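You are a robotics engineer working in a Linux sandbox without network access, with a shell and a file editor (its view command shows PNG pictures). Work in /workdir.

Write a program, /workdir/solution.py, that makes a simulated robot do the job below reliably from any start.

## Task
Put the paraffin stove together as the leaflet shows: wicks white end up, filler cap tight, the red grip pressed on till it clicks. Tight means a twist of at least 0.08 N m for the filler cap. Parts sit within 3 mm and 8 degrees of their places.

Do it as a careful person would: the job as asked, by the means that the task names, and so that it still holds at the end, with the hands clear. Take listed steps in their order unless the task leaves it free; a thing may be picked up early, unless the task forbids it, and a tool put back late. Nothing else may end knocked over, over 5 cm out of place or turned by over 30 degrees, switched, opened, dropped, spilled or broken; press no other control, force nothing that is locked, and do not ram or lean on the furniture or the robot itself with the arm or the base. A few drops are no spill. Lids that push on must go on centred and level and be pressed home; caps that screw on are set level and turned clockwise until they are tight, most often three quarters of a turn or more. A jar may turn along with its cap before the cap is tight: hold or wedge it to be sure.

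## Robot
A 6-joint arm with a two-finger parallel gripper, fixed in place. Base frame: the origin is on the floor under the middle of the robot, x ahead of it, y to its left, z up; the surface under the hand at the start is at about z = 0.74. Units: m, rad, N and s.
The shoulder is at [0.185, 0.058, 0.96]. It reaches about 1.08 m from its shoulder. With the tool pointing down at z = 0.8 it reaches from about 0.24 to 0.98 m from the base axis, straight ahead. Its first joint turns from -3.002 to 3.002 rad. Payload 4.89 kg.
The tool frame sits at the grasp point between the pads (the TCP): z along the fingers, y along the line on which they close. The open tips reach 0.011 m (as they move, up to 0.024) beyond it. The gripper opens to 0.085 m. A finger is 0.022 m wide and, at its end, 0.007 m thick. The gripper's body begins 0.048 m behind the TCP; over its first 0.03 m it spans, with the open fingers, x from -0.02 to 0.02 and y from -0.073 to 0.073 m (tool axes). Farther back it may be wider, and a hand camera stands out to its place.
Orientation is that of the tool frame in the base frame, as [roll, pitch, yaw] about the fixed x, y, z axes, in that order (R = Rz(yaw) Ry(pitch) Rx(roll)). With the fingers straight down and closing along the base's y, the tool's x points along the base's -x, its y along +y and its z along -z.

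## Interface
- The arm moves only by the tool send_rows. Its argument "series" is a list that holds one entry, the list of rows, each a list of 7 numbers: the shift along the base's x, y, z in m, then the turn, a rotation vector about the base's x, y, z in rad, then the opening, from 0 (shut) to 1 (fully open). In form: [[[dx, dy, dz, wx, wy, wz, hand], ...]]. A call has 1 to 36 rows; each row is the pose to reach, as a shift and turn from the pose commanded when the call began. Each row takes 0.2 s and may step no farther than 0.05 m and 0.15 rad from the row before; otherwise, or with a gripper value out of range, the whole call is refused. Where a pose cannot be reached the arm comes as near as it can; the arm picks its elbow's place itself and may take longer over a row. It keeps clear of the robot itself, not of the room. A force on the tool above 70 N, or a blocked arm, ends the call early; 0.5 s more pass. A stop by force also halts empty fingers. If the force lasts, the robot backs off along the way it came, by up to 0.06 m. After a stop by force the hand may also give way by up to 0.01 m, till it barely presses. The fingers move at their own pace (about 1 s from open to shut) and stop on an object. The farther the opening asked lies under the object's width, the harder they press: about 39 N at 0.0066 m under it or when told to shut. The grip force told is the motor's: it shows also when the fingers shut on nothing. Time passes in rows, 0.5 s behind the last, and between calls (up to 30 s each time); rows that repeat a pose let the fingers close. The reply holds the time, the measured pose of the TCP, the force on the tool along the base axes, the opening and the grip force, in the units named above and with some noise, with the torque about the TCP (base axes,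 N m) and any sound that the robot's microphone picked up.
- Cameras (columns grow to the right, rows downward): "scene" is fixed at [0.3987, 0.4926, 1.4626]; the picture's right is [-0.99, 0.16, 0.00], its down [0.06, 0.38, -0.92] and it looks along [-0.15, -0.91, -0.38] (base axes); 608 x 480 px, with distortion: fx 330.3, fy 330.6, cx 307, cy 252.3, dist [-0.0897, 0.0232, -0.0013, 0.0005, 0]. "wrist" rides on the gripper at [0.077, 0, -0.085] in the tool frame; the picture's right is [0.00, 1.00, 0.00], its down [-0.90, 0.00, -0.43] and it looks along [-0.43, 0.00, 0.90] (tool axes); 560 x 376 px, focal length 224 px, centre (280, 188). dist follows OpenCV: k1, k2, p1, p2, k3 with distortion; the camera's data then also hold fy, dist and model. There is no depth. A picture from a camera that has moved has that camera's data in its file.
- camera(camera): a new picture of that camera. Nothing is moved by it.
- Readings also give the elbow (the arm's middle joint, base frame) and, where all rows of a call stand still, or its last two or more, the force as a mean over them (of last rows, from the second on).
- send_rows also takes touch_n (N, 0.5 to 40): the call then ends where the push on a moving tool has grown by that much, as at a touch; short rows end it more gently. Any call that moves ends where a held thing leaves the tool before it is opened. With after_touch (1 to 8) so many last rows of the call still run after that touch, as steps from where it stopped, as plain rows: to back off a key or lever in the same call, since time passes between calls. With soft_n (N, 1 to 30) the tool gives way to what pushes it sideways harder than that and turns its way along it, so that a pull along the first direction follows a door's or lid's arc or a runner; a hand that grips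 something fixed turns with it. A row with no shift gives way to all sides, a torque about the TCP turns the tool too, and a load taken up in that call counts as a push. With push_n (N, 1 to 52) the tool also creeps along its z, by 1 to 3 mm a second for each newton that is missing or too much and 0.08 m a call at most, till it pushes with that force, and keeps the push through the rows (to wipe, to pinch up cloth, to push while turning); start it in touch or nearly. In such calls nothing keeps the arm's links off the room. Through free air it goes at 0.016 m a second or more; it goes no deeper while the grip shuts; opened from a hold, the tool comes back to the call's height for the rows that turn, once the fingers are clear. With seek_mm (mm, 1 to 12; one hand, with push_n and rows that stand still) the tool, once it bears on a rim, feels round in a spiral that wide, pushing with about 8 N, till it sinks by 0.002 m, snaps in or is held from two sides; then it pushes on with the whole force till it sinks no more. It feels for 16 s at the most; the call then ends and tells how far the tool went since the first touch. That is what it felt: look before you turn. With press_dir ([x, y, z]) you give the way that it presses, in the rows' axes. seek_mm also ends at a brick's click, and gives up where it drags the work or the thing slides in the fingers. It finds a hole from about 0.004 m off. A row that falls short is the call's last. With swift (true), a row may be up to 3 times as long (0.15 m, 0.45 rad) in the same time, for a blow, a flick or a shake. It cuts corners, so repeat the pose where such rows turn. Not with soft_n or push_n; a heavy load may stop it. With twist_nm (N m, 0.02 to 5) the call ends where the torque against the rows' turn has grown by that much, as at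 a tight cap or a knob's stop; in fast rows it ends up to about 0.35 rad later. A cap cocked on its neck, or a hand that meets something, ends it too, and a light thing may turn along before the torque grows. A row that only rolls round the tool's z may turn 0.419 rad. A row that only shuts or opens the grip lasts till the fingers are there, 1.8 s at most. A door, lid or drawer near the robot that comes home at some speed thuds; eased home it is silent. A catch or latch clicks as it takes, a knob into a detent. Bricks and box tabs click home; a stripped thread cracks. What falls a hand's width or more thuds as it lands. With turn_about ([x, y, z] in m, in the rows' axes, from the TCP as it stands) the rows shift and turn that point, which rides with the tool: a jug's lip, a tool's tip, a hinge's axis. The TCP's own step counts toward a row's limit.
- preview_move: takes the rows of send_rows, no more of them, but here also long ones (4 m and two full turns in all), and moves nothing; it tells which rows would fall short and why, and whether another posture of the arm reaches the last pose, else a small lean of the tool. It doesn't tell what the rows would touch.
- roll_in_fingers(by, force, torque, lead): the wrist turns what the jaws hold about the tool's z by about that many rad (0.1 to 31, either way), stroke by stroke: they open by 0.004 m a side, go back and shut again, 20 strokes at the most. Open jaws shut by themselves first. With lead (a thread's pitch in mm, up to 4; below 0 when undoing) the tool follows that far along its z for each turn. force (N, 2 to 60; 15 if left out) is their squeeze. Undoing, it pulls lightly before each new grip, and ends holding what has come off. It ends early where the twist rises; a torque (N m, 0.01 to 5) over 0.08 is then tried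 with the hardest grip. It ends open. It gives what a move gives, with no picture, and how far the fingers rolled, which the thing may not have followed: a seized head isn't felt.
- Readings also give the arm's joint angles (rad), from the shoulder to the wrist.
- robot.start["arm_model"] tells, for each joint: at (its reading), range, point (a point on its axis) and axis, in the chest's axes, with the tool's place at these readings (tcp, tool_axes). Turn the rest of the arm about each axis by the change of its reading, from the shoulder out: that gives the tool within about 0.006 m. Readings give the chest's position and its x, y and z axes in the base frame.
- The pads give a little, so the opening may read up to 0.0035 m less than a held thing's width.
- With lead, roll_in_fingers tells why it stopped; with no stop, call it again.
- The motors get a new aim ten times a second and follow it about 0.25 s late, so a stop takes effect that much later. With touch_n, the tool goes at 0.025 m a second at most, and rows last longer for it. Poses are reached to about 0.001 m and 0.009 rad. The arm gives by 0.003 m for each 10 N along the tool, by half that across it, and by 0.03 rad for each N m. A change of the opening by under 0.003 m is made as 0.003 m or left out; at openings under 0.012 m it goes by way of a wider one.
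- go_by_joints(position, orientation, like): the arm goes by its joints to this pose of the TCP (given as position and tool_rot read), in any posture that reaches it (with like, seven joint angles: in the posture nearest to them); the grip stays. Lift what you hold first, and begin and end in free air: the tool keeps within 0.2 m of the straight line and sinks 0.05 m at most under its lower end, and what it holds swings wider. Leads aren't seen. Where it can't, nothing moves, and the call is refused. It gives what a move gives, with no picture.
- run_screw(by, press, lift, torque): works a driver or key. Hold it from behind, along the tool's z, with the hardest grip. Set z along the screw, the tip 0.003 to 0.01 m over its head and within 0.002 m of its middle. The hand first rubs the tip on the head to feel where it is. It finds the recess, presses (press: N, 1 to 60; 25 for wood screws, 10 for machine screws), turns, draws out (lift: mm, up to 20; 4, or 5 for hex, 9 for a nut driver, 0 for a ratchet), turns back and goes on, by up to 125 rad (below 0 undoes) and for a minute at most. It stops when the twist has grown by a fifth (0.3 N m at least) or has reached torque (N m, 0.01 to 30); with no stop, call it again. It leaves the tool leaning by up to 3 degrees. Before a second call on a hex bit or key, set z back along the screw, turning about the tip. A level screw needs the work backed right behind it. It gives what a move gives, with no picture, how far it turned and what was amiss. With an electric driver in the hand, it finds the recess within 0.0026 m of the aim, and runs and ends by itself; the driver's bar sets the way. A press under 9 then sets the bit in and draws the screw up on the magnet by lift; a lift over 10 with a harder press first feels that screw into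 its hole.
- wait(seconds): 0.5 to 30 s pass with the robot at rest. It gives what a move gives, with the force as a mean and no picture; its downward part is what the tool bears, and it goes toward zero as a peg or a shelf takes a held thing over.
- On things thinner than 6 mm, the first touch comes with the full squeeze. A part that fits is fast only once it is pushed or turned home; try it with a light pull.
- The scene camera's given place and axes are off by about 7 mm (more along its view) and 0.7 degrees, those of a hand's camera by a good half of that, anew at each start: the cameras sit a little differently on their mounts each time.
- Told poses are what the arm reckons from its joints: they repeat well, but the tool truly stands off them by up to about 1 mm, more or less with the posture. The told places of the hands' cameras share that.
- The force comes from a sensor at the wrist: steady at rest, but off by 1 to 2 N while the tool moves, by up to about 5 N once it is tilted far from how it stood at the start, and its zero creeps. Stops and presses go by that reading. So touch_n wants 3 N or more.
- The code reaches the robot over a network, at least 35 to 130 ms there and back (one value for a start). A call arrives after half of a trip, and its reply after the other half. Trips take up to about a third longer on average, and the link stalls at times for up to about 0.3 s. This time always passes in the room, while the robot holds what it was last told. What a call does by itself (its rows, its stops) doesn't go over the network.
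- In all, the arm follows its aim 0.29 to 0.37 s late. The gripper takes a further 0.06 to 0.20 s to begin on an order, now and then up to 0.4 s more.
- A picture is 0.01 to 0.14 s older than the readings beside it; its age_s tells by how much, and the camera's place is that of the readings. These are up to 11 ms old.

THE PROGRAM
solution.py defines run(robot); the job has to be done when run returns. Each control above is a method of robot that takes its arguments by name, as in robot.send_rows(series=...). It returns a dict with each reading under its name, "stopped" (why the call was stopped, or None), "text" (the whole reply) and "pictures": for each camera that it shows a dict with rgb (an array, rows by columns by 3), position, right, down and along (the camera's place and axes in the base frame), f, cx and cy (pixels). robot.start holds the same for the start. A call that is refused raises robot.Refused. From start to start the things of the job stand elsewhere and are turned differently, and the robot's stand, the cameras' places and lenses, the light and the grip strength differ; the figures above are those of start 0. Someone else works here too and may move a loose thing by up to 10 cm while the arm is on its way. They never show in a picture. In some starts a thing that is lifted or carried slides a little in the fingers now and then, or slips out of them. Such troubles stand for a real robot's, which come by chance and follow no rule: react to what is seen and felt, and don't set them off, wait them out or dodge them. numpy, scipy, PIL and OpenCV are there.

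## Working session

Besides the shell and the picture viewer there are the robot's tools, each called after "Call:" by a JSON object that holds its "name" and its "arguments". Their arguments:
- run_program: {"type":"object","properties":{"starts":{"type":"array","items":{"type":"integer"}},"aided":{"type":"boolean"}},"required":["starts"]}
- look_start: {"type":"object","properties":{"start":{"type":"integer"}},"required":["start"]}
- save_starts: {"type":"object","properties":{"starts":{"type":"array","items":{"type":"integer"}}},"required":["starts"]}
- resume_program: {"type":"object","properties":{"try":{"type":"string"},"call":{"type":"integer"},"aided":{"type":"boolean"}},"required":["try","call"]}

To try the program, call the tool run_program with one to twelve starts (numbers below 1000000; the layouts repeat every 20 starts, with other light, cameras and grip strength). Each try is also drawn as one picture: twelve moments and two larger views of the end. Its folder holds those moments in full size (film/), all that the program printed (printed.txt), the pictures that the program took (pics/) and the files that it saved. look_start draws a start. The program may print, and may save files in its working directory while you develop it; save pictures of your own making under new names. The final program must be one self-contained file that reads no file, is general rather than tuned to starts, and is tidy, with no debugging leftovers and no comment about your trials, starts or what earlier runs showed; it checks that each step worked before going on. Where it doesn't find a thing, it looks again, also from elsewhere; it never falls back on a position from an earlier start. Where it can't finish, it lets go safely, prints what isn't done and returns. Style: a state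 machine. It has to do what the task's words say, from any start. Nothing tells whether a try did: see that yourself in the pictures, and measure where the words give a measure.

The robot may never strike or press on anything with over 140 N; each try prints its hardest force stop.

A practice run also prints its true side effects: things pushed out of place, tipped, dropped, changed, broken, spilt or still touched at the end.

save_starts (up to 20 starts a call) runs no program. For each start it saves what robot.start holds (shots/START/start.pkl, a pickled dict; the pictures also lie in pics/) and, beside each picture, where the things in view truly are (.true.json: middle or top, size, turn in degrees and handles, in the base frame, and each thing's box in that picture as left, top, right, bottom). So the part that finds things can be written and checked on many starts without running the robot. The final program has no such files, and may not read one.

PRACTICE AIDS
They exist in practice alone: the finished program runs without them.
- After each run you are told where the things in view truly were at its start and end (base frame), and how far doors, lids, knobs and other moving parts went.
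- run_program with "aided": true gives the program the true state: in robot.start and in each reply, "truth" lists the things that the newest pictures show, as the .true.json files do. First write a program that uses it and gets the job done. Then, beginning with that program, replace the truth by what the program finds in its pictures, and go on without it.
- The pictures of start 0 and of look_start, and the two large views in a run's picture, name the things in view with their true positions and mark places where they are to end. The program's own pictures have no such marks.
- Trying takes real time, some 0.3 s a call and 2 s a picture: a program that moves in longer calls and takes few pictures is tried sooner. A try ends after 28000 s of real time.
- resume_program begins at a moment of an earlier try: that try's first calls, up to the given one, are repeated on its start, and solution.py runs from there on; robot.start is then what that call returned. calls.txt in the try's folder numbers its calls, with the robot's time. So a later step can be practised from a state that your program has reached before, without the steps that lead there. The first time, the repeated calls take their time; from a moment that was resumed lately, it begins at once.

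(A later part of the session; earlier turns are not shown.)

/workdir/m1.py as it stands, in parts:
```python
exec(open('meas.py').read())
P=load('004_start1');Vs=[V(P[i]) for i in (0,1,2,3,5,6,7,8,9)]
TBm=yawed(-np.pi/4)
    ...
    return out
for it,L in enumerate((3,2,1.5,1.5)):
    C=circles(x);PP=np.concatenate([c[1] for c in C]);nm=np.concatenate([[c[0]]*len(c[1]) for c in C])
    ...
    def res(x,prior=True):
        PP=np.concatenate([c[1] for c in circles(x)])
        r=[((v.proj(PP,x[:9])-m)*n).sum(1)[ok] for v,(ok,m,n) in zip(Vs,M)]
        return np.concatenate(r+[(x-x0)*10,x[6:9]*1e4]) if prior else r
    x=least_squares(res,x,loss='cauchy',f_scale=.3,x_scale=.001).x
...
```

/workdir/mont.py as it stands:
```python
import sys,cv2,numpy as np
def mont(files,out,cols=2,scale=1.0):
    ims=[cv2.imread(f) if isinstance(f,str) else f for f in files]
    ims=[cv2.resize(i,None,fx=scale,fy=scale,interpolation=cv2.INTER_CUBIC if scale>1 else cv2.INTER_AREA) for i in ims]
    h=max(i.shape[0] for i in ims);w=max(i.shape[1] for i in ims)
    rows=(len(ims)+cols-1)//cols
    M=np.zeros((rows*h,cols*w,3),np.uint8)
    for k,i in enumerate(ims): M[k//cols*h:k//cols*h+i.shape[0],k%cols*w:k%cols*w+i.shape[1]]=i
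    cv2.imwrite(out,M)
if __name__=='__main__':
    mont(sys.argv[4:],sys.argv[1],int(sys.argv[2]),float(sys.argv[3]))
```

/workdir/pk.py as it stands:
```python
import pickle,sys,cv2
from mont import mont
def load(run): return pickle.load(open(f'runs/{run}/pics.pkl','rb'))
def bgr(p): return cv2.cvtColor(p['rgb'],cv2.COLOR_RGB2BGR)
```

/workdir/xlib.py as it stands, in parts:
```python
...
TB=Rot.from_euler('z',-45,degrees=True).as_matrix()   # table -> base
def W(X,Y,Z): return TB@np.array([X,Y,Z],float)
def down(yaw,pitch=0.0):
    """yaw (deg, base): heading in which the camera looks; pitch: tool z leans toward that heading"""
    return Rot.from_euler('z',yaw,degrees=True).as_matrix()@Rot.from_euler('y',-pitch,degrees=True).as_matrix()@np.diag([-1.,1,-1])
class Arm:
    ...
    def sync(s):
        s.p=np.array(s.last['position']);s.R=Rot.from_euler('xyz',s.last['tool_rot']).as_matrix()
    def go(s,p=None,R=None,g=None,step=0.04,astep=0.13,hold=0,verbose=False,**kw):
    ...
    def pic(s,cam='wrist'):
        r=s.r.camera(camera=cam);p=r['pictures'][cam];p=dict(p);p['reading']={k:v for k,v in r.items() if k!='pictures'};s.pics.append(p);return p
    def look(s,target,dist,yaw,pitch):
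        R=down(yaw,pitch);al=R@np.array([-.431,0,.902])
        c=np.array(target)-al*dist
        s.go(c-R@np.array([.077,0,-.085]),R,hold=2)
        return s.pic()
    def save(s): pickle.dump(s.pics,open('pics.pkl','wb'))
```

View /workdir/v/a.png

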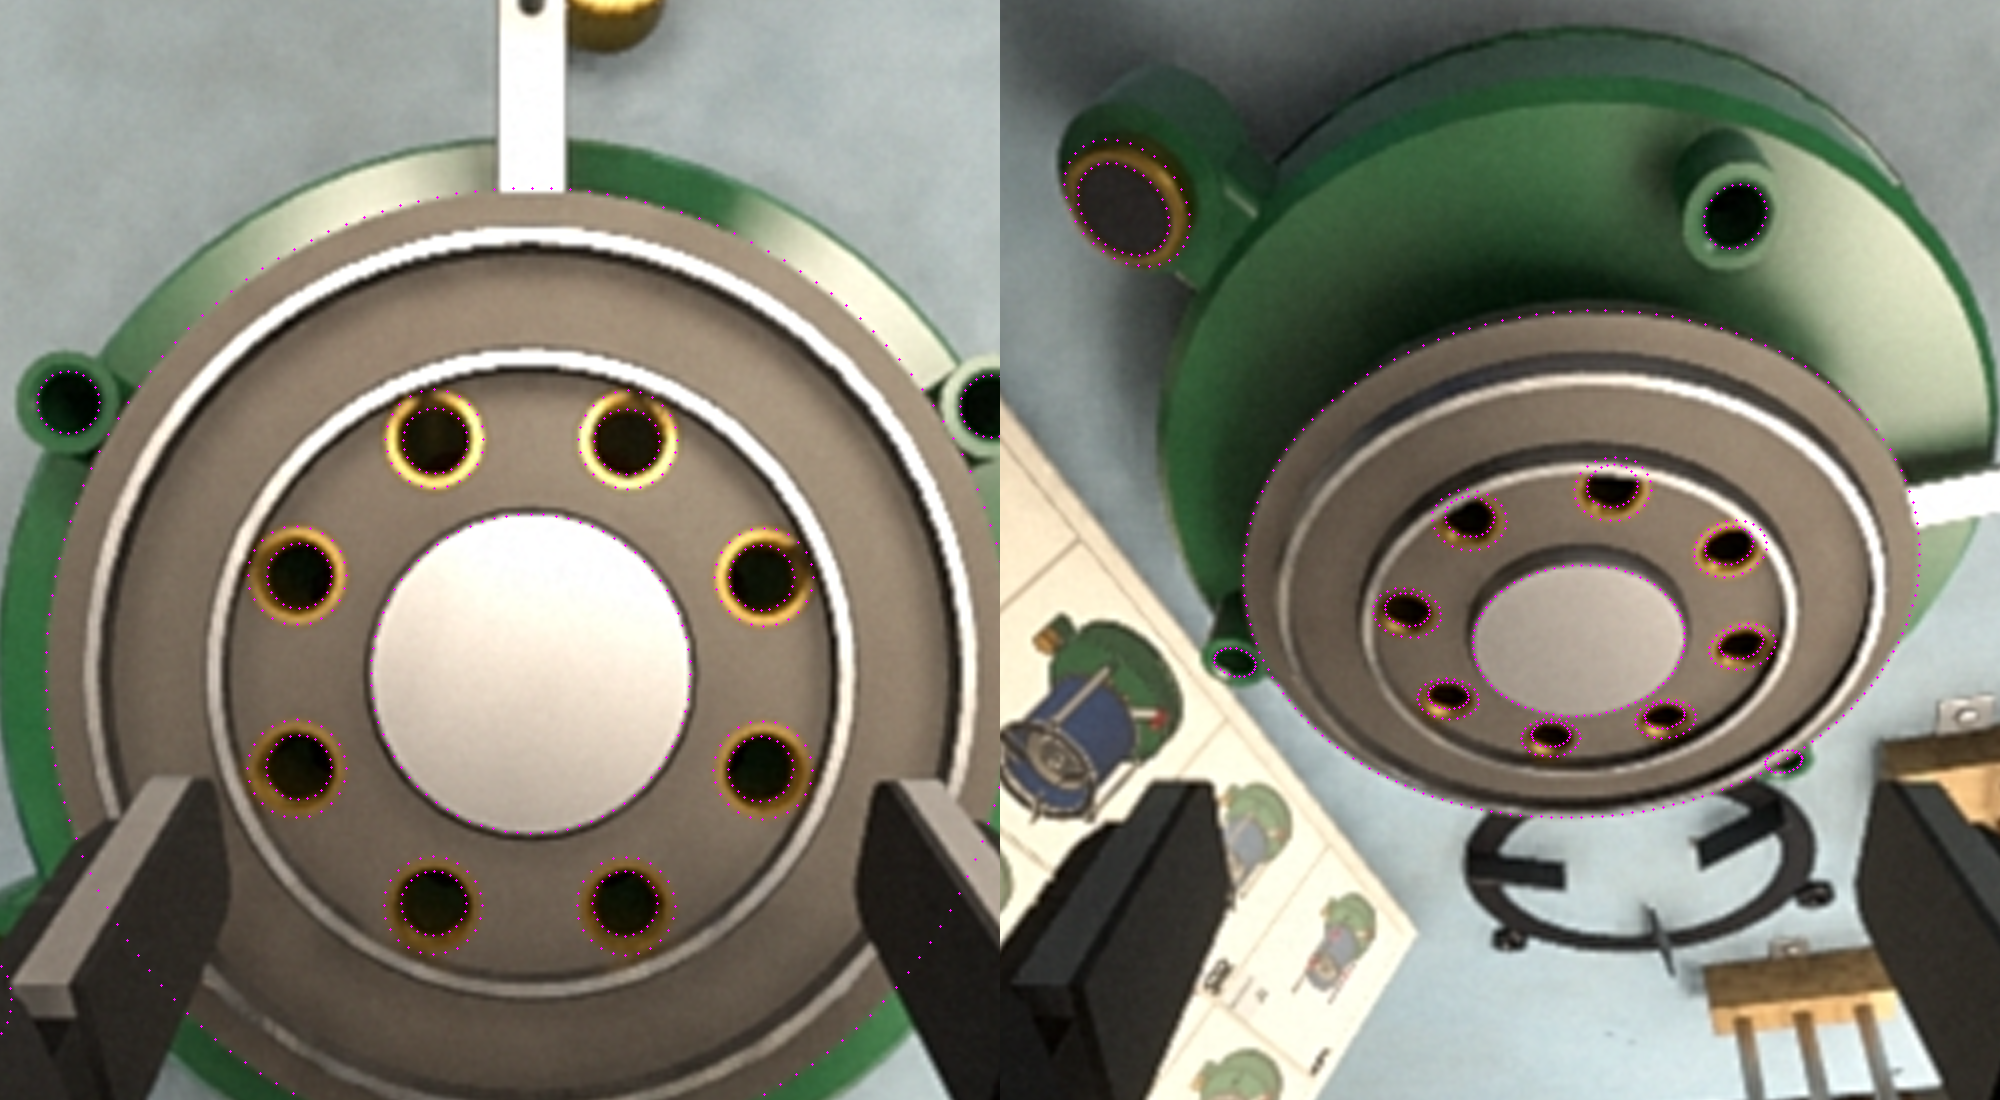

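```bash
cd /workdir; cat > x3.py <<'E'
def tip(g): return np.sqrt(0.05714**2-(g/2-0.0049)**2)-0.0328
def show(a,tag,extra=True):
    r=a.last;p=TB.T@np.array(r['position']);e=Rot.from_matrix(Rot.from_euler('xyz',r['tool_rot']).as_matrix()@a.R.T).as_rotvec()
    known=('time_s','position','tool_rot','contact_force','moment','finger_gap','grasp_force','joint angles','elbow','joints allow','chest')
    print(tag,'t',r['time_s'],p,'err',((np.array(r['position'])-a.p)*1000).round(1),(e*1000).round(0),'F',r['contact_force'],'M',r['moment'],'gap',r['finger_gap'],r['grasp_force'],[l for l in r['text'].split('\n') if not l.startswith(known)])
def rows(a,rs,**kw):
    a.last=a.r.send_rows(series=[[[float(x) for x in r] for r in rs]],**kw);return a.last
def grip(a,w):
    a.g=w/.085;rows(a,[[0]*6+[a.g]])
def settle(a,n=3):
    for i in range(n):
        d=a.p-np.array(a.last['position']);w=Rot.from_matrix(a.R@Rot.from_euler('xyz',a.last['tool_rot']).as_matrix().T).as_rotvec()
        if np.linalg.norm(d)<.0003 and np.linalg.norm(w)<.002: break
        rows(a,[[*d,*w,a.g]]*2);show(a,' settle')
def truth(a,name):
    for t in a.last.get('truth',[]):
        if name in t['name']: print('   ',t['name'],TB.T@np.array(t['centre']),t['tilt'],t['yaw'],t['foot_top_z'])
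def run(robot):
    a=Arm(robot)
    S=np.array([.7072,-.0202]);Rd=down(-45)
    a.go(W(*S,.93),Rd);show(a,'over');settle(a)
    a.pic()
    for y in (-45+120,-45-120): a.go(R=down(-45));a.go(R=down(y),hold=2);show(a,'roll');a.pic()
    a.go(R=Rd);grip(a,0);show(a,'shut')
    a.go(W(*S,.875));show(a,'low');a.pic()
    a.go(W(*S,.85),step=.002,touch_n=3);show(a,'touch boss');a.last=robot.wait(seconds=.5);show(a,'w')
    a.go(W(*S,.93),Rd)
    # cap
    C=np.array([.5206,.0003])
    a.go(W(*C,.90),g=.7);a.go(W(*C,.82));show(a,'cap hover');settle(a);a.pic()
    a.go(W(*C,.7425+tip(.032)));show(a,'cap low');a.pic();grip(a,0);show(a,'cap grip');a.pic()
    a.go(W(*C,.90));show(a,'lift');a.pic()
    N=S+.137*np.array([.5,-.866])
    a.go(W(*N,.90));a.go(W(*N,.845));show(a,'neck');settle(a);a.pic()
    a.go(W(*N,.81),step=.002,touch_n=4);show(a,'cap touch');a.pic()
    for i in range(2):
        a.last=robot.roll_in_fingers(by=8,force=30,torque=.12,lead=2);a.sync();show(a,'roll');a.g=min(1,a.last['finger_gap']/.085)
    a.pic()
    grip(a,.05);a.go(W(*N,.90),R=Rd);a.pic()
    # grip
    G=np.array([.5884,-.2415])
    a.go(W(*G,.90));a.go(W(*G,.83));settle(a);a.pic()
    a.go(W(*G,.746+tip(.022)));a.pic();grip(a,0);show(a,'grip grip');a.pic()
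    a.go(W(*G,.90));a.pic()
    Pn=S+[-.1345,0]
    a.go(W(*Pn,.90));a.go(W(*Pn,.858));settle(a);a.pic()
    a.go(W(*Pn,.82),step=.002,touch_n=4);show(a,'grip touch');a.pic()
    for i in range(14):
        a.go(a.p-[0,0,.001],hold=2);show(a,'press')
        if a.last['contact_force'][2]>50 or a.last['contact_force'][2]<-50: break
    a.pic();grip(a,.04);show(a,'open');a.go(W(*Pn,.90));a.pic()
    # wick
    K=np.array([.548,.185])
    a.go(W(*K,.90),g=.022/.085);a.go(W(*K,.85));settle(a);a.pic()
    a.go(W(*K,.799-.012+tip(.011)));a.pic();grip(a,0);show(a,'wick grip');a.pic()
    a.go(a.p+[0,0,.03],step=.005);show(a,'out')
    a.go(W(*K,.93));a.pic()
    T=S+.045*np.array([np.cos(np.pi/8),np.sin(np.pi/8)])
    a.go(W(*T,.93));a.go(W(*T,.906));settle(a);a.pic()
    a.go(W(*T,.855),step=.002,touch_n=3);show(a,'wick touch');a.pic();truth(a,'wick')
    grip(a,.02);a.go(W(*T,.93));a.pic();truth(a,'wick')
    a.save()
E
cat xlib.py x3.py > solution.py
```

```text
(no output)
```

Call:
{"name": "run_program", "arguments": {"starts": [1], "aided": true}}

```text
start 1: the program ran to its end; ended at 188 s after 106 calls; force stops 0; side effects: none; picture: runs/005_start1/film.png
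truly, at the start (base frame, m): stove wick middle [0.606, -0.217, 0.77], turned -135.0 degrees; stove wick middle [0.585, -0.238, 0.77], turned -135.0 degrees; stove wick middle [0.564, -0.26, 0.77], turned -135.0 degrees; stove wick middle [0.542, -0.281, 0.77], turned -135.0 degrees; stove wick middle [0.582, -0.193, 0.77], turned -135.0 degrees; stove wick middle [0.561, -0.214, 0.77], turned -135.0 degrees; stove wick middle [0.54, -0.235, 0.77], turned -135.0 degrees; stove wick middle [0.518, -0.257, 0.77], turned -135.0 degrees; small pierced sleeve middle [0.306, -0.639, 0.777], turned -137.0 degrees; large pierced sleeve middle [0.235, -0.88, 0.78], turned 33.0 degrees; heat shield middle [0.387, -0.769, 0.789], turned -140.0 degrees; flame spreader middle [0.181, -0.713, 0.753], turned 12.0 degrees; stove post middle [0.71, -0.158, 0.816], turned -135.0 degrees; stove post middle [0.735, -0.184, 0.816], turned -135.0 degrees; stove post middle [0.761, -0.209, 0.816], turned -135.0 degrees; pot ring middle [0.68, -0.346, 0.75], turned 138.0 degrees
truly, at the end (base frame, m): stove wick middle [0.606, -0.217, 0.77], turned -135.0 degrees; stove wick middle [0.585, -0.238, 0.77], turned -135.0 degrees; stove wick middle [0.564, -0.26, 0.77], turned -135.0 degrees; stove wick middle [0.542, -0.281, 0.77], turned -135.0 degrees; stove wick middle [0.582, -0.193, 0.77], turned -135.0 degrees; stove wick middle [0.561, -0.214, 0.77], turned -135.0 degrees; stove wick middle [0.54, -0.235, 0.77], turned -135.0 degrees; stove wick middle [0.526, -0.53, 0.825], turned -112.0 degrees; small pierced sleeve middle [0.306, -0.639, 0.777], turned -137.0 degrees; large pierced sleeve middle [0.235, -0.88, 0.78], turned 33.0 degrees; heat shield middle [0.387, -0.769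, 0.789], turned -140.0 degrees; flame spreader middle [0.181, -0.713, 0.753], turned 12.0 degrees; stove post middle [0.71, -0.158, 0.816], turned -135.0 degrees; stove post middle [0.735, -0.184, 0.816], turned -135.0 degrees; stove post middle [0.761, -0.209, 0.816], turned -135.0 degrees; pot ring middle [0.68, -0.346, 0.75], turned 138.0 degrees
0.8488] err [-0.  -0.2 -1.2] [ 0.  3. -0.] F [-0.1, 0.9, 0.0] M [-0.12, -0.01, 0.01] gap 0.0218 0.0 []
 settle t 169.4 [0.5478 0.1843 0.8508] err [-0.6 -0.3  0.8] [ 0.  3. -1.] F [0.2, 0.5, -0.3] M [-0.06, 0.02, 0.0] gap 0.0218 0.1 []
 settle t 170.6 [0.5479 0.1856 0.8498] err [ 0.4  0.5 -0.2] [-1. -6. -1.] F [-0.1, 0.7, -0.3] M [-0.1, -0.03, -0.02] gap 0.0218 0.2 []
wick grip t 173.3 [0.5475 0.1852 0.8107] err [-0.2  0.5 -0.6] [-1. -6. -1.] F [-0.4, 1.1, 0.1] M [-0.15, -0.06, 0.02] gap 0.0105 36.1 ['mean force: [-0.32, 0.9, -0.01]']
out t 175.5 [0.5479 0.1856 0.8409] err [ 0.4  0.5 -0.4] [-1. -6. -1.] F [-0.1, 0.6, -1.1] M [-0.08, -0.02, -0.01] gap 0.0105 36.5 []
 settle t 181.2 [ 0.7489 -0.0032  0.906 ] err [-0.1 -0.2  0. ] [ 0.  3. -2.] F [-0.2, 0.2, 0.1] M [-0.03, -0.04, 0.01] gap 0.0105 35.8 []
 settle t 182.4 [ 0.749  -0.0033  0.9061] err [-0.1 -0.3  0.1] [ 0.  3. -2.] F [0.0, 0.0, 0.1] M [0.01, 0.0, 0.01] gap 0.0105 35.7 []
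 settle t 183.5 [ 0.7488 -0.0034  0.9061] err [-0.3 -0.3  0.1] [-1. -6. -2.] F [0.0, 0.5, 0.1] M [-0.05, 0.0, 0.01] gap 0.0105 35.4 []
STOP stopped in row 6: the force on the tool changed by as much as was asked; the commanded pose now lies on the row's line, as far along as the tool got
wick touch t 185.3 [ 0.7486 -0.0026  0.8993] err [0. 0. 0.] [0. 0. 0.] F [-0.7, 0.5, -0.4] M [-0.08, -0.09, 0.0] gap 0.0105 35.4 ["stopped in row 6: the force on the tool changed by as much as was asked; the commanded pose now lies on the row's line, as far along as the tool got"]
    stove wick [0.5819 0.2751 0.77  ] 0 -135.0 [0.74, 0.799]
    stove wick [0.5819 0.2454 0.77  ] 0 -135.0 [0.74, 0.799]
    stove wick [0.5827 0.215  0.77  ] 0 -135.0 [0.74, 0.799]
    stove wick [0.5819 0.1846 0.77  ] 0 -135.0 [0.74, 0.799]
    stove wick [0.548  0.2751 0.77  ] 0 -135.0 [0.74, 0.799]
    stove wick [0.548  0.2454 0.77  ] 0 -135.0 [0.74, 0.799]
    stove wick [0.548  0.2157 0.77  ] 0 -135.0 [0.74, 0.799]
    stove wick [ 0.7481 -0.0028  0.858 ] 2 -135.0 [0.828, 0.888]
    stove wick [0.5819 0.2751 0.77  ] 0 -135.0 [0.74, 0.799]
    stove wick [0.5819 0.2454 0.77  ] 0 -135.0 [0.74, 0.799]
    stove wick [0.5827 0.215  0.77  ] 0 -135.0 [0.74, 0.799]
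    stove wick [0.5819 0.1846 0.77  ] 0 -135.0 [0.74, 0.799]
    stove wick [0.548  0.2751 0.77  ] 0 -135.0 [0.74, 0.799]
    stove wick [0.548  0.2454 0.77  ] 0 -135.0 [0.74, 0.799]
    stove wick [0.548  0.2157 0.77  ] 0 -135.0 [0.74, 0.799]
    stove wick [ 0.7467 -0.0028  0.825 ] 0 -112.0 [0.795, 0.854]
```

```bash
cd /workdir; head -72 runs/005_start1/printed.txt | cut -c1-420; python3 -c "
from pk import *
P=load('005_start1');print(len(P))
mont([bgr(p)[60:340,140:420] for p in P[3:]],'v/a.png',6,1.15)"
```

```text
over t 4.0 [ 0.7075 -0.0186  0.9304] err [1.3 0.9 0.4] [-3. -0. -1.] F [0.2, 1.0, -0.1] M [-0.14, 0.02, 0.01] gap 0.085 0.1 []
 settle t 6.0 [ 0.7068 -0.0216  0.9293] err [-1.3 -0.8 -0.7] [-1.  1. -1.] F [0.0, 0.9, -0.4] M [-0.13, 0.01, 0.01] gap 0.085 0.1 []
 settle t 7.2 [ 0.7072 -0.0202  0.9303] err [ 0.  -0.1  0.3] [-3. -0. -1.] F [0.4, 0.6, -0.6] M [-0.08, 0.05, 0.0] gap 0.085 0.1 []
 settle t 8.3 [ 0.7073 -0.0203  0.9303] err [ 0.  -0.2  0.3] [ 7. -1. -1.] F [0.5, 0.7, -0.8] M [-0.1, 0.07, 0.02] gap 0.085 0.1 []
roll t 13.9 [ 0.707  -0.0201  0.9299] err [-0.1  0.2 -0.1] [-1.  7.  6.] F [-0.2, 0.7, -0.1] M [-0.09, -0.02, 0.0] gap 0.085 0.1 ['mean force: [-0.24, 0.76, -0.29]']
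roll t 22.7 [ 0.7068 -0.0201  0.9301] err [-0.2  0.3  0.1] [-2. -6.  2.] F [-0.4, 0.6, -0.5] M [-0.08, -0.06, 0.01] gap 0.085 0.0 ['mean force: [-0.13, 0.6, -0.46]']
shut t 29.1 [ 0.7074 -0.0202  0.9301] err [ 0.1 -0.2  0.1] [ 7. -1.  2.] F [-0.1, 1.0, 0.3] M [-0.15, -0.01, 0.02] gap 0.0 28.7 ['mean force: [-0.18, 0.84, 0.24]']
low t 30.2 [ 0.7072 -0.0198  0.8746] err [ 0.3  0.2 -0.4] [ 6. -2. -0.] F [-0.1, 0.3, 0.5] M [-0.04, -0.02, 0.01] gap 0.0 28.5 []
STOP stopped in row 10: the force on the tool changed by as much as was asked; the commanded pose now lies on the row's line, as far along as the tool got
touch boss t 33.0 [ 0.7072 -0.0201  0.8599] err [0. 0. 0.] [0. 0. 0.] F [0.3, 0.3, 1.1] M [-0.08, 0.02, 0.02] gap 0.0 29.0 ["stopped in row 10: the force on the tool changed by as much as was asked; the commanded pose now lies on the row's line, as far along as the tool got"]
w t 34.1 [ 0.7072 -0.0201  0.8599] err [0. 0. 0.] [0. 0. 0.] F [-0.1, 0.5, 0.5] M [-0.08, -0.02, 0.02] gap 0.0 29.2 ['mean force: [0.14, 0.45, 0.68]']
cap hover t 38.3 [0.5207 0.0006 0.8202] err [0.3 0.1 0.2] [-0.  0.  2.] F [0.0, 0.5, 0.1] M [-0.06, -0.01, 0.02] gap 0.0601 0.1 []
 settle t 39.5 [0.5206 0.0006 0.8195] err [ 0.3  0.2 -0.5] [-0.  0.  2.] F [0.0, 0.5, 0.4] M [-0.07, -0.01, 0.0] gap 0.0601 0.1 []
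 settle t 40.6 [0.5198 0.0002 0.8206] err [-0.6  0.5  0.6] [-0.  0. -0.] F [-0.1, 0.3, 0.6] M [-0.05, -0.01, 0.02] gap 0.0601 0.2 []
 settle t 41.8 [0.5211 0.     0.8196] err [ 0.2 -0.6 -0.4] [ 0. -0.  2.] F [-0.2, 0.4, -0.2] M [-0.06, -0.03, 0.01] gap 0.0601 0.1 []
cap low t 43.0 [ 0.5204 -0.0001  0.7658] err [-0.4 -0.1  0. ] [ 0. -0.  2.] F [0.2, 0.4, 0.3] M [-0.07, 0.02, 0.02] gap 0.0601 0.0 []
cap grip t 44.6 [0.5205 0.0001 0.766 ] err [-0.2 -0.1  0.2] [ 0. -0. -0.] F [0.3, 0.6, 0.5] M [-0.09, -0.04, 0.0] gap 0.0335 36.0 ['mean force: [0.41, 0.27, 0.67]']
lift t 46.3 [0.5203 0.     0.8998] err [-0.4  0.  -0.2] [ 0. -0. -0.] F [0.2, 0.2, -1.2] M [-0.01, 0.03, 0.02] gap 0.0335 35.9 []
neck t 49.9 [ 0.776  -0.1397  0.8446] err [-0.4 -0.8 -0.4] [ 0. -0. -0.] F [0.9, 0.9, -0.1] M [-0.14, 0.13, 0.02] gap 0.0335 35.9 []
 settle t 51.0 [ 0.7754 -0.139   0.8453] err [-0.3  0.1  0.3] [ 0. -0. -0.] F [0.5, 0.7, -0.2] M [-0.1, 0.07, 0.02] gap 0.0335 35.9 []
 settle t 52.2 [ 0.7764 -0.1383  0.8451] err [ 0.9 -0.1  0.1] [ 0. -0. -0.] F [0.3, 0.6, -0.1] M [-0.08, 0.05, 0.02] gap 0.0335 35.8 []
 settle t 53.4 [ 0.7756 -0.1388  0.8454] err [-0.   0.1  0.4] [ 0. -0. -0.] F [-0.1, 0.5, -0.7] M [-0.07, 0.0, 0.02] gap 0.0335 35.8 []
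STOP stopped in row 11: the force on the tool changed by as much as was asked; the commanded pose now lies on the row's line, as far along as the tool got
cap touch t 56.3 [ 0.7758 -0.1389  0.8262] err [0. 0. 0.] [0. 0. 0.] F [0.4, 0.5, -0.1] M [-0.05, 0.03, 0.02] gap 0.0335 35.9 ["stopped in row 11: the force on the tool changed by as much as was asked; the commanded pose now lies on the row's line, as far along as the tool got"]
roll t 88.5 [ 0.7734 -0.1392  0.8238] err [0. 0. 0.] [0. 0. 0.] F [0.4, 1.0, -0.2] M [-0.14, 0.05, 0.0] gap 0.0503 0.1 ['mean force: [0.18, 0.86, -0.46]', 'fingers rolled: 7.994', 'strokes: 4']
roll t 116.7 [ 0.7734 -0.1392  0.8228] err [0. 0. 0.] [0. 0. 0.] F [0.4, 0.7, 0.4] M [-0.1, 0.07, 0.01] gap 0.0503 0.1 ['mean force: [0.45, 0.56, 0.1]', 'fingers rolled: 3.578', 'strokes: 3', 'stopped: the twist at the wrist rose to the torque asked for']
 settle t 126.1 [ 0.5886 -0.2421  0.8301] err [-0.3 -0.6  0.1] [-3. -0. -0.] F [0.5, 0.5, -0.2] M [-0.07, 0.08, 0.02] gap 0.0503 0.1 []
 settle t 127.2 [ 0.589  -0.2406  0.8302] err [1.1 0.2 0.2] [ 6. -2.  9.] F [0.0, 0.5, -0.2] M [-0.1, -0.01, 0.01] gap 0.0503 0.1 []
 settle t 128.4 [ 0.5879 -0.2424  0.8301] err [-1.  -0.3  0.1] [-3. -0. -0.] F [0.0, 0.3, -0.2] M [-0.04, 0.0, 0.0] gap 0.0503 0.0 []
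grip grip t 131.2 [ 0.5877 -0.2422  0.7698] err [-1.   0.  -0.2] [-3. -0. -0.] F [0.0, 0.4, 0.6] M [-0.05, 0.01, 0.01] gap 0.0218 35.6 ['mean force: [0.01, 0.27, 0.74]']
 settle t 137.2 [ 0.5728 -0.0199  0.8579] err [ 0.3  0.1 -0.1] [-3. -0. -0.] F [-0.8, 0.5, 0.2] M [-0.07, -0.12, 0.02] gap 0.0218 35.8 []
 settle t 138.4 [ 0.5723 -0.0204  0.8577] err [-0.5  0.1 -0.3] [ 7.  8. -0.] F [-0.9, 0.1, -0.1] M [-0.01, -0.14, 0.0] gap 0.0218 36.0 []
 settle t 139.5 [ 0.573  -0.0199  0.8579] err [ 0.4 -0.1 -0.1] [-3. -0. -0.] F [-0.3, 0.6, -0.2] M [-0.09, -0.06, 0.0] gap 0.0218 35.5 []
STOP stopped in row 7: the force on the tool changed by as much as was asked; the commanded pose now lies on the row's line, as far along as the tool got
grip touch t 141.6 [ 0.573  -0.0197  0.8504] err [0. 0. 0.] [0. 0. 0.] F [-0.3, 0.7, 0.6] M [-0.06, -0.04, -0.01] gap 0.0218 35.4 ["stopped in row 7: the force on the tool changed by as much as was asked; the commanded pose now lies on the row's line, as far along as the tool got"]
press t 143.0 [ 0.5728 -0.0197  0.8503] err [-0.1  0.1  0.9] [0. 0. 0.] F [-0.3, 0.8, 3.2] M [-0.02, 0.01, -0.01] gap 0.0218 35.6 ['mean force: [-0.22, 0.86, 2.85]']
press t 144.4 [ 0.5723 -0.0199  0.8494] err [-0.6  0.3  1. ] [1. 1. 0.] F [-1.3, 1.6, 3.3] M [0.02, 0.09, -0.01] gap 0.0218 35.7 ['mean force: [-1.2, 1.5, 4.16]']
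press t 145.7 [ 0.5722 -0.0201  0.849 ] err [-0.8  0.3  1.6] [5. 1. 0.] F [-0.6, 3.9, 4.8] M [0.11, 0.05, 0.0] gap 0.0218 36.3 ['mean force: [-0.84, 3.62, 4.9]']
press t 147.1 [ 0.5723 -0.02    0.849 ] err [-0.7  0.3  2.6] [ 5.  2. -0.] F [-2.7, 4.3, 6.1] M [0.13, 0.07, 0.0] gap 0.0218 35.9 ['mean force: [-2.67, 4.28, 6.11]']
press t 148.4 [ 0.5723 -0.02    0.8489] err [-0.7  0.3  3.5] [ 5.  2. -0.] F [-3.0, 4.9, 8.6] M [0.14, 0.1, 0.0] gap 0.0218 36.1 ['mean force: [-2.96, 4.86, 8.57]']
press t 149.8 [ 0.5727 -0.02    0.8447] err [-0.4  0.   0.3] [3. 3. 0.] F [-1.6, 2.8, 1.6] M [0.0, 0.1, 0.0] gap 0.0218 36.1 ['mean force: [-1.79, 3.08, 1.51]']
press t 151.1 [ 0.5726 -0.0202  0.8438] err [-0.6 -0.1  0.4] [ 1.  1. -0.] F [-0.1, 0.4, -0.2] M [-0.01, 0.04, 0.0] gap 0.0218 35.9 ['mean force: [0.09, 0.48, -0.06]']
press t 152.4 [ 0.5723 -0.0202  0.8427] err [-0.8  0.1  0.3] [ 1.  1. -0.] F [-0.1, 0.5, 0.2] M [-0.05, 0.01, 0.01] gap 0.0218 35.6 ['mean force: [-0.21, 0.43, 0.28]']
press t 153.8 [ 0.572  -0.0204  0.8411] err [-1.1  0.2 -0.3] [ 3. -4.  0.] F [-0.1, 3.2, 1.2] M [0.0, 0.09, 0.02] gap 0.0218 36.0 ['mean force: [-1.03, 2.58, 1.35]']
press t 155.1 [ 0.5723 -0.0202  0.8406] err [-0.8  0.1  0.2] [ 1. -2. -1.] F [-2.9, 1.8, 1.4] M [-0.01, 0.16, 0.03] gap 0.0218 35.4 ['mean force: [-2.68, 2.02, 1.35]']
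press t 156.5 [ 0.5723 -0.0202  0.8399] err [-0.8  0.2  0.5] [ 4. -4. -2.] F [-3.3, 4.3, 1.8] M [0.03, 0.06, 0.03] gap 0.0218 36.1 ['mean force: [-2.98, 4.12, 1.77]']
press t 157.8 [ 0.5725 -0.0201  0.839 ] err [-0.6  0.1  0.6] [ 1. -2. -2.] F [-3.4, 1.8, 2.3] M [-0.01, 0.11, 0.02] gap 0.0218 35.4 ['mean force: [-3.26, 2.61, 2.25]']
press t 159.2 [ 0.5725 -0.0201  0.839 ] err [-0.6  0.1  1.6] [-1. -4. -2.] F [-3.9, 3.1, 5.6] M [-0.06, 0.11, 0.01] gap 0.0218 36.0 ['mean force: [-3.85, 2.71, 5.49]']
press t 160.5 [ 0.5724 -0.0202  0.8389] err [-0.7  0.1  2.5] [-1. -4. -2.] F [-4.4, 3.3, 7.8] M [0.0, 0.09, 0.02] gap 0.0218 35.3 ['mean force: [-4.2, 3.31, 7.95]']
open t 162.8 [ 0.5724 -0.0202  0.839 ] err [-0.7  0.1  2.6] [-1. -6. -2.] F [0.4, 0.4, -0.2] M [-0.04, 0.06, 0.02] gap 0.0402 0.0 ['mean force: [0.27, 0.44, 0.01]']
 settle t 168.3 [0.5481 0.1848 0.8488] err [-0.  -0.2 -1.2] [ 0.  3. -0.] F [-0.1, 0.9, 0.0] M [-0.12, -0.01, 0.01] gap 0.0218 0.0 []
 settle t 169.4 [0.5478 0.1843 0.8508] err [-0.6 -0.3  0.8] [ 0.  3. -1.] F [0.2, 0.5, -0.3] M [-0.06, 0.02, 0.0] gap 0.0218 0.1 []
 settle t 170.6 [0.5479 0.1856 0.8498] err [ 0.4  0.5 -0.2] [-1. -6. -1.] F [-0.1, 0.7, -0.3] M [-0.1, -0.03, -0.02] gap 0.0218 0.2 []
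wick grip t 173.3 [0.5475 0.1852 0.8107] err [-0.2  0.5 -0.6] [-1. -6. -1.] F [-0.4, 1.1, 0.1] M [-0.15, -0.06, 0.02] gap 0.0105 36.1 ['mean force: [-0.32, 0.9, -0.01]']
out t 175.5 [0.5479 0.1856 0.8409] err [ 0.4  0.5 -0.4] [-1. -6. -1.] F [-0.1, 0.6, -1.1] M [-0.08, -0.02, -0.01] gap 0.0105 36.5 []
 settle t 181.2 [ 0.7489 -0.0032  0.906 ] err [-0.1 -0.2  0. ] [ 0.  3. -2.] F [-0.2, 0.2, 0.1] M [-0.03, -0.04, 0.01] gap 0.0105 35.8 []
 settle t 182.4 [ 0.749  -0.0033  0.9061] err [-0.1 -0.3  0.1] [ 0.  3. -2.] F [0.0, 0.0, 0.1] M [0.01, 0.0, 0.01] gap 0.0105 35.7 []
 settle t 183.5 [ 0.7488 -0.0034  0.9061] err [-0.3 -0.3  0.1] [-1. -6. -2.] F [0.0, 0.5, 0.1] M [-0.05, 0.0, 0.01] gap 0.0105 35.4 []
STOP stopped in row 6: the force on the tool changed by as much as was asked; the commanded pose now lies on the row's line, as far along as the tool got
wick touch t 185.3 [ 0.7486 -0.0026  0.8993] err [0. 0. 0.] [0. 0. 0.] F [-0.7, 0.5, -0.4] M [-0.08, -0.09, 0.0] gap 0.0105 35.4 ["stopped in row 6: the force on the tool changed by as much as was asked; the commanded pose now lies on the row's line, as far along as the tool got"]
    stove wick [0.5819 0.2751 0.77  ] 0 -135.0 [0.74, 0.799]
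    stove wick [0.5819 0.2454 0.77  ] 0 -135.0 [0.74, 0.799]
    stove wick [0.5827 0.215  0.77  ] 0 -135.0 [0.74, 0.799]
    stove wick [0.5819 0.1846 0.77  ] 0 -135.0 [0.74, 0.799]
    stove wick [0.548  0.2751 0.77  ] 0 -135.0 [0.74, 0.799]
    stove wick [0.548  0.2454 0.77  ] 0 -135.0 [0.74, 0.799]
    stove wick [0.548  0.2157 0.77  ] 0 -135.0 [0.74, 0.799]
    stove wick [ 0.7481 -0.0028  0.858 ] 2 -135.0 [0.828, 0.888]
    stove wick [0.5819 0.2751 0.77  ] 0 -135.0 [0.74, 0.799]
    stove wick [0.5819 0.2454 0.77  ] 0 -135.0 [0.74, 0.799]
    stove wick [0.5827 0.215  0.77  ] 0 -135.0 [0.74, 0.799]
    stove wick [0.5819 0.1846 0.77  ] 0 -135.0 [0.74, 0.799]
27
```

View /workdir/v/a.png

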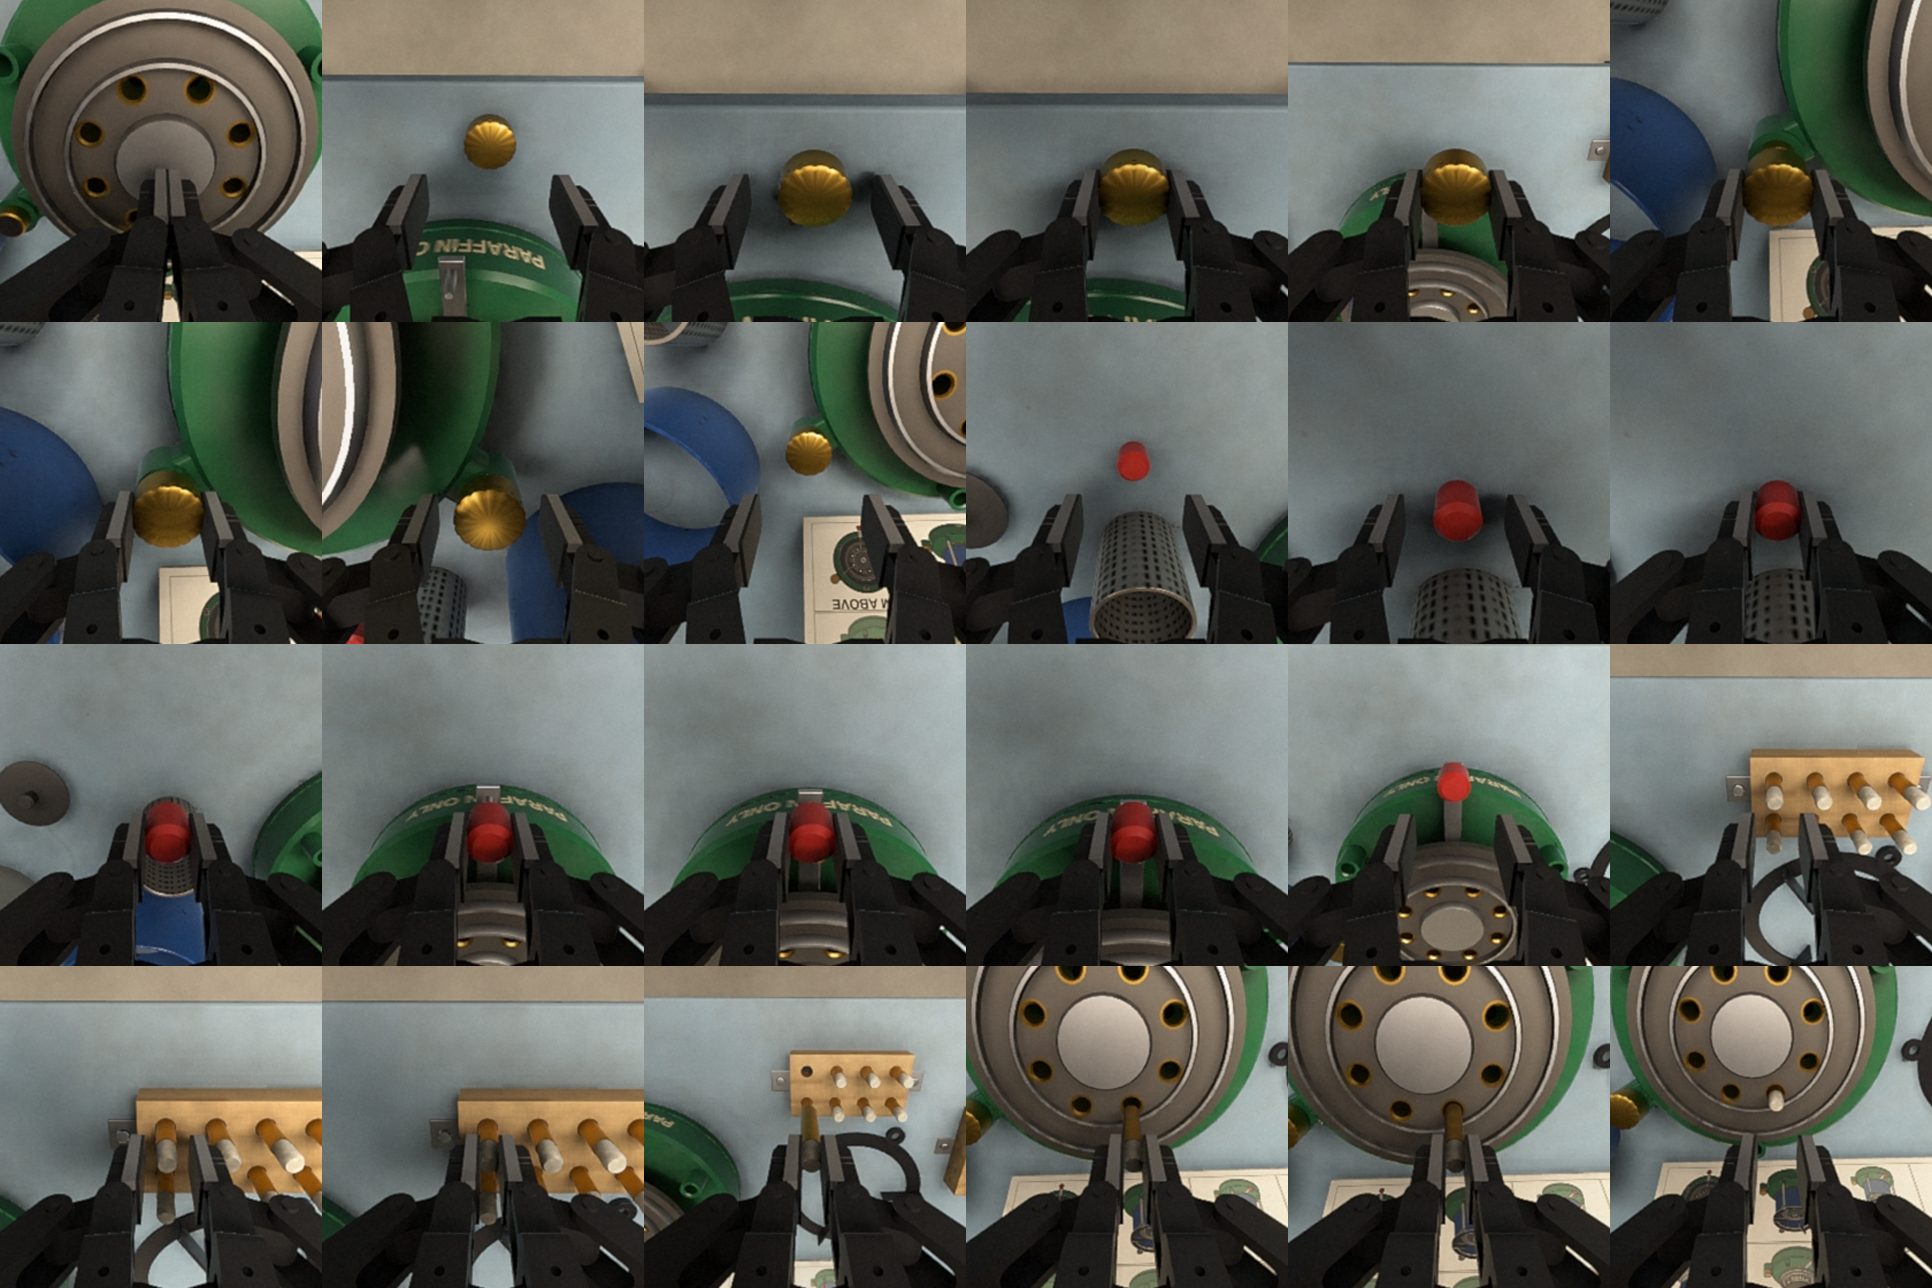

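```bash
cd /workdir; sed -e "s/P=load('004_start1');Vs=\[V(P\[i\]) for i in (0,1,2,3,5,6,7,8,9)\]/P=load('005_start1');Vs=[V(P[i]) for i in (0,1,2,3,11,26)]/" -e "s/enumerate((3,2,1.5,1.5))/enumerate((4,3,2,1.5,1.5))/" m1.py > m2.py; python3 m2.py; sed -e "s/P=load('004_start1');Vs=\[V(P\[i\]) for i in (0,1,2,3,5,6,7,8,9)\]/P=load('005_start1');Q=load('004_start1');Vs=[V(P[i]) for i in (0,1,2,3,11,26)]+[V(Q[i]) for i in (0,1,2,3,5,6,7,8,9)]/" -e "s/enumerate((3,2,1.5,1.5))/enumerate((4,3,2,1.5,1.5))/" m1.py > m3.py; python3 m3.py | head -2; sed -e 's/x\[6:9\]\*1e4/x[6:9]*10/' m3.py > m4.py; python3 m4.py | head -2
```

```text
[-0.0034  0.01   -0.0102  0.0079  0.0046 -0.0021  0.     -0.     -0.    ]
{'x': 0.4856, 'y': -0.5144, 'yaw': 2.355, 'rt': 0.0449, 'tube_r': 0.0086, 'tube_z': 0.8412, 'hole_r': 0.0066, 'hole_z': 0.8415, 'boss_r': 0.0273, 'boss_z': 0.8471, 'plate_r': 0.0862, 'plate_z': 0.8407, 'rs': 0.1029, 'sock_r': 0.0061, 'sock_z': 0.8272, 'sockO_r': 0.0095, 'sockO_z': 0.816, 'rn': 0.1376, 'an': 2.0947, 'neck_r': 0.0134, 'neck_z': 0.8226, 'neckO_r': 0.0127, 'neckO_z': 0.8156, 'tank_r': 0.12, 'tank_z': 0.79} [ 0.7071 -0.0203  0.    ]
{'hole': (136, 0.31), 'neckO': (9, 0.25), 'plate': (128, 0.24), 'neck': (3, 0.68), 'tube': (185, 0.21), 'boss': (80, 0.16), 'sock': (72, 0.19)}
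{'hole': (190, 0.19), 'neckO': (7, 0.34), 'plate': (123, 0.21), 'tube': (166, 0.34), 'boss': (80, 0.15), 'sock': (64, 0.44)}
{'hole': (163, 0.17), 'neckO': (6, 0.2), 'plate': (123, 0.36), 'tube': (192, 0.24), 'boss': (80, 0.09), 'sock': (61, 0.22)}
{'hole': (79, 0.38), 'plate': (82, 0.36), 'tube': (128, 0.33), 'boss': (63, 0.16), 'sock': (52, 0.23)}
{'hole': (132, 0.25), 'neckO': (5, 0.25), 'plate': (76, 0.32), 'neck': (3, 0.19), 'tube': (154, 0.26), 'boss': (80, 0.09), 'sock': (13, 0.2)}
{'hole': (158, 0.16), 'neckO': (10, 0.33), 'plate': (128, 0.25), 'neck': (9, 0.15), 'tube': (183, 0.15), 'boss': (80, 0.09), 'sock': (55, 0.16)}
[-0.0034  0.005  -0.0007  0.0065  0.0041 -0.0019  0.0021 -0.     -0.    ]
{'x': 0.4856, 'y': -0.5143, 'yaw': 2.3548, 'rt': 0.045, 'tube_r': 0.0087, 'tube_z': 0.83, 'hole_r': 0.0059, 'hole_z': 0.8285, 'boss_r': 0.0273, 'boss_z': 0.836, 'plate_r': 0.0863, 'plate_z': 0.8295, 'rs': 0.1029, 'sock_r': 0.006, 'sock_z': 0.8162, 'sockO_r': 0.0095, 'sockO_z': 0.816, 'rn': 0.137, 'an': 2.0936, 'neck_r': 0.0089, 'neck_z': 0.8076, 'neckO_r': 0.0123, 'neckO_z': 0.8048, 'tank_r': 0.12, 'tank_z': 0.79} [ 0.707  -0.0203  0.    ]
[-0.0035  0.0049 -0.0005  0.0107  0.0022 -0.0017  0.0011 -0.0054 -0.0103]
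{'x': 0.4856, 'y': -0.5143, 'yaw': 2.3544, 'rt': 0.045, 'tube_r': 0.0087, 'tube_z': 0.8301, 'hole_r': 0.0058, 'hole_z': 0.8286, 'boss_r': 0.0273, 'boss_z': 0.8361, 'plate_r': 0.0864, 'plate_z': 0.8295, 'rs': 0.103, 'sock_r': 0.0061, 'sock_z': 0.8162, 'sockO_r': 0.0095, 'sockO_z': 0.816, 'rn': 0.1372, 'an': 2.0939, 'neck_r': 0.009, 'neck_z': 0.8075, 'neckO_r': 0.0123, 'neckO_z': 0.8048, 'tank_r': 0.12, 'tank_z': 0.79} [ 0.707  -0.0203  0.    ]
```

```bash
cd /workdir; sed -n '1,/^def run/p' x3.py | head -n -1 > xh.py; cat > x4.py <<'E'
def T(a,name,k=0):
    return [TB.T@np.array(t['centre']) for t in a.r.start['truth'] if name in t['name']][k]
def run(robot):
    a=Arm(robot)
    S=np.array([.707,-.0203]);Rd=down(-45)
    G=np.array([.5884,-.2415])
    a.go(W(.62,0,1.0),Rd,g=.5);a.go(W(*G,.90));a.go(W(*G,.83),hold=2);a.pic()
    a.go(W(*G,.746+tip(.022)));grip(a,0);show(a,'grip grip');a.pic()
    a.go(W(*G,.90))
    Pn=S+[-.135,0]
    a.go(W(*Pn,.90));a.go(W(*Pn,.858),hold=2)
    a.go(W(*Pn,.82),step=.002,touch_n=12);show(a,'grip touch')
    for i in range(14):
        a.go(a.p-[0,0,.002],hold=2);show(a,'press')
        if abs(a.last['contact_force'][2])>45: break
    a.pic();a.go(a.p+[0,0,.01],hold=2);show(a,'back');grip(a,.04);show(a,'open');a.go(W(*Pn,.90));a.pic()
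    def place(name,off,gw,zg,zseat,yaw=-45,og=.085,zc=1.0,zt=0):
        c=T(a,name)[:2]+off;R=down(yaw)
        a.go(W(*(TB.T@a.p)[:2],zc));a.go(W(*c,zc),R,g=og/.085);a.go(W(*c,zg+tip(gw)+.06),hold=2);a.pic()
        a.go(W(*c,zg+tip(gw)));a.pic();grip(a,0);show(a,name+' grip');a.pic()
        a.go(W(*c,zc),hold=3);show(a,'lift');a.pic();truth(a,name)
        d=S+off;z=zg+tip(gw)+zseat-.74
        a.go(W(*d,zc));a.go(W(*d,z+.015),hold=2);a.pic();truth(a,name)
        a.go(W(*d,z-.005),step=.002,touch_n=6);show(a,'touch');a.pic();truth(a,name)
        grip(a,og);a.go(W(*d,zc));a.pic();truth(a,name)
    place('small',np.zeros(2),.066,.793,.83,zc=1.0)
    place('flame',np.zeros(2),.014,.753,.901,og=.04,zc=1.0)
    place('large',np.array([0,.060]),.003,.80,.83,og=.022,zc=1.06)
    place('heat',np.array([0,.081]),.003,.818,.83,og=.022,zc=1.07)
    for k in range(3):
        c=T(a,'post',k)[:2];ang=(-120,120,0)[k];d=S+.103*np.array([np.cos(np.radians(ang)),np.sin(np.radians(ang))])
        zg=.892-.012
        a.go(W(*c,1.05),Rd,g=.4);a.go(W(*c,.95),hold=2);a.pic();a.go(W(*c,zg));a.pic();grip(a,0);show(a,'post grip');a.pic()
        a.go(a.p+[0,0,.04],step=.008);a.go(W(*c,1.1));a.go(W(*d,1.1),down(-45+(60,-60,0)[k]));a.go(W(*d,zg+.086),hold=2);a.pic();truth(a,'post')
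        a.go(W(*d,zg+.04),step=.002,touch_n=8);show(a,'post touch');a.pic();grip(a,.03);a.go(W(*d,1.05));a.pic();truth(a,'post')
    c=T(a,'pot')[:2];print(c)
    a.go(W(*c,1.05),Rd);a.go(W(*c,.92),hold=2);a.pic()
    a.go(W(*c,1.05));a.go(W(*S,1.05),hold=2);a.pic()
    a.look(W(*S,.92),.22,-45,35)
    a.save()
E
cat xlib.py xh.py x4.py > solution.py
```

```text
(no output)
```

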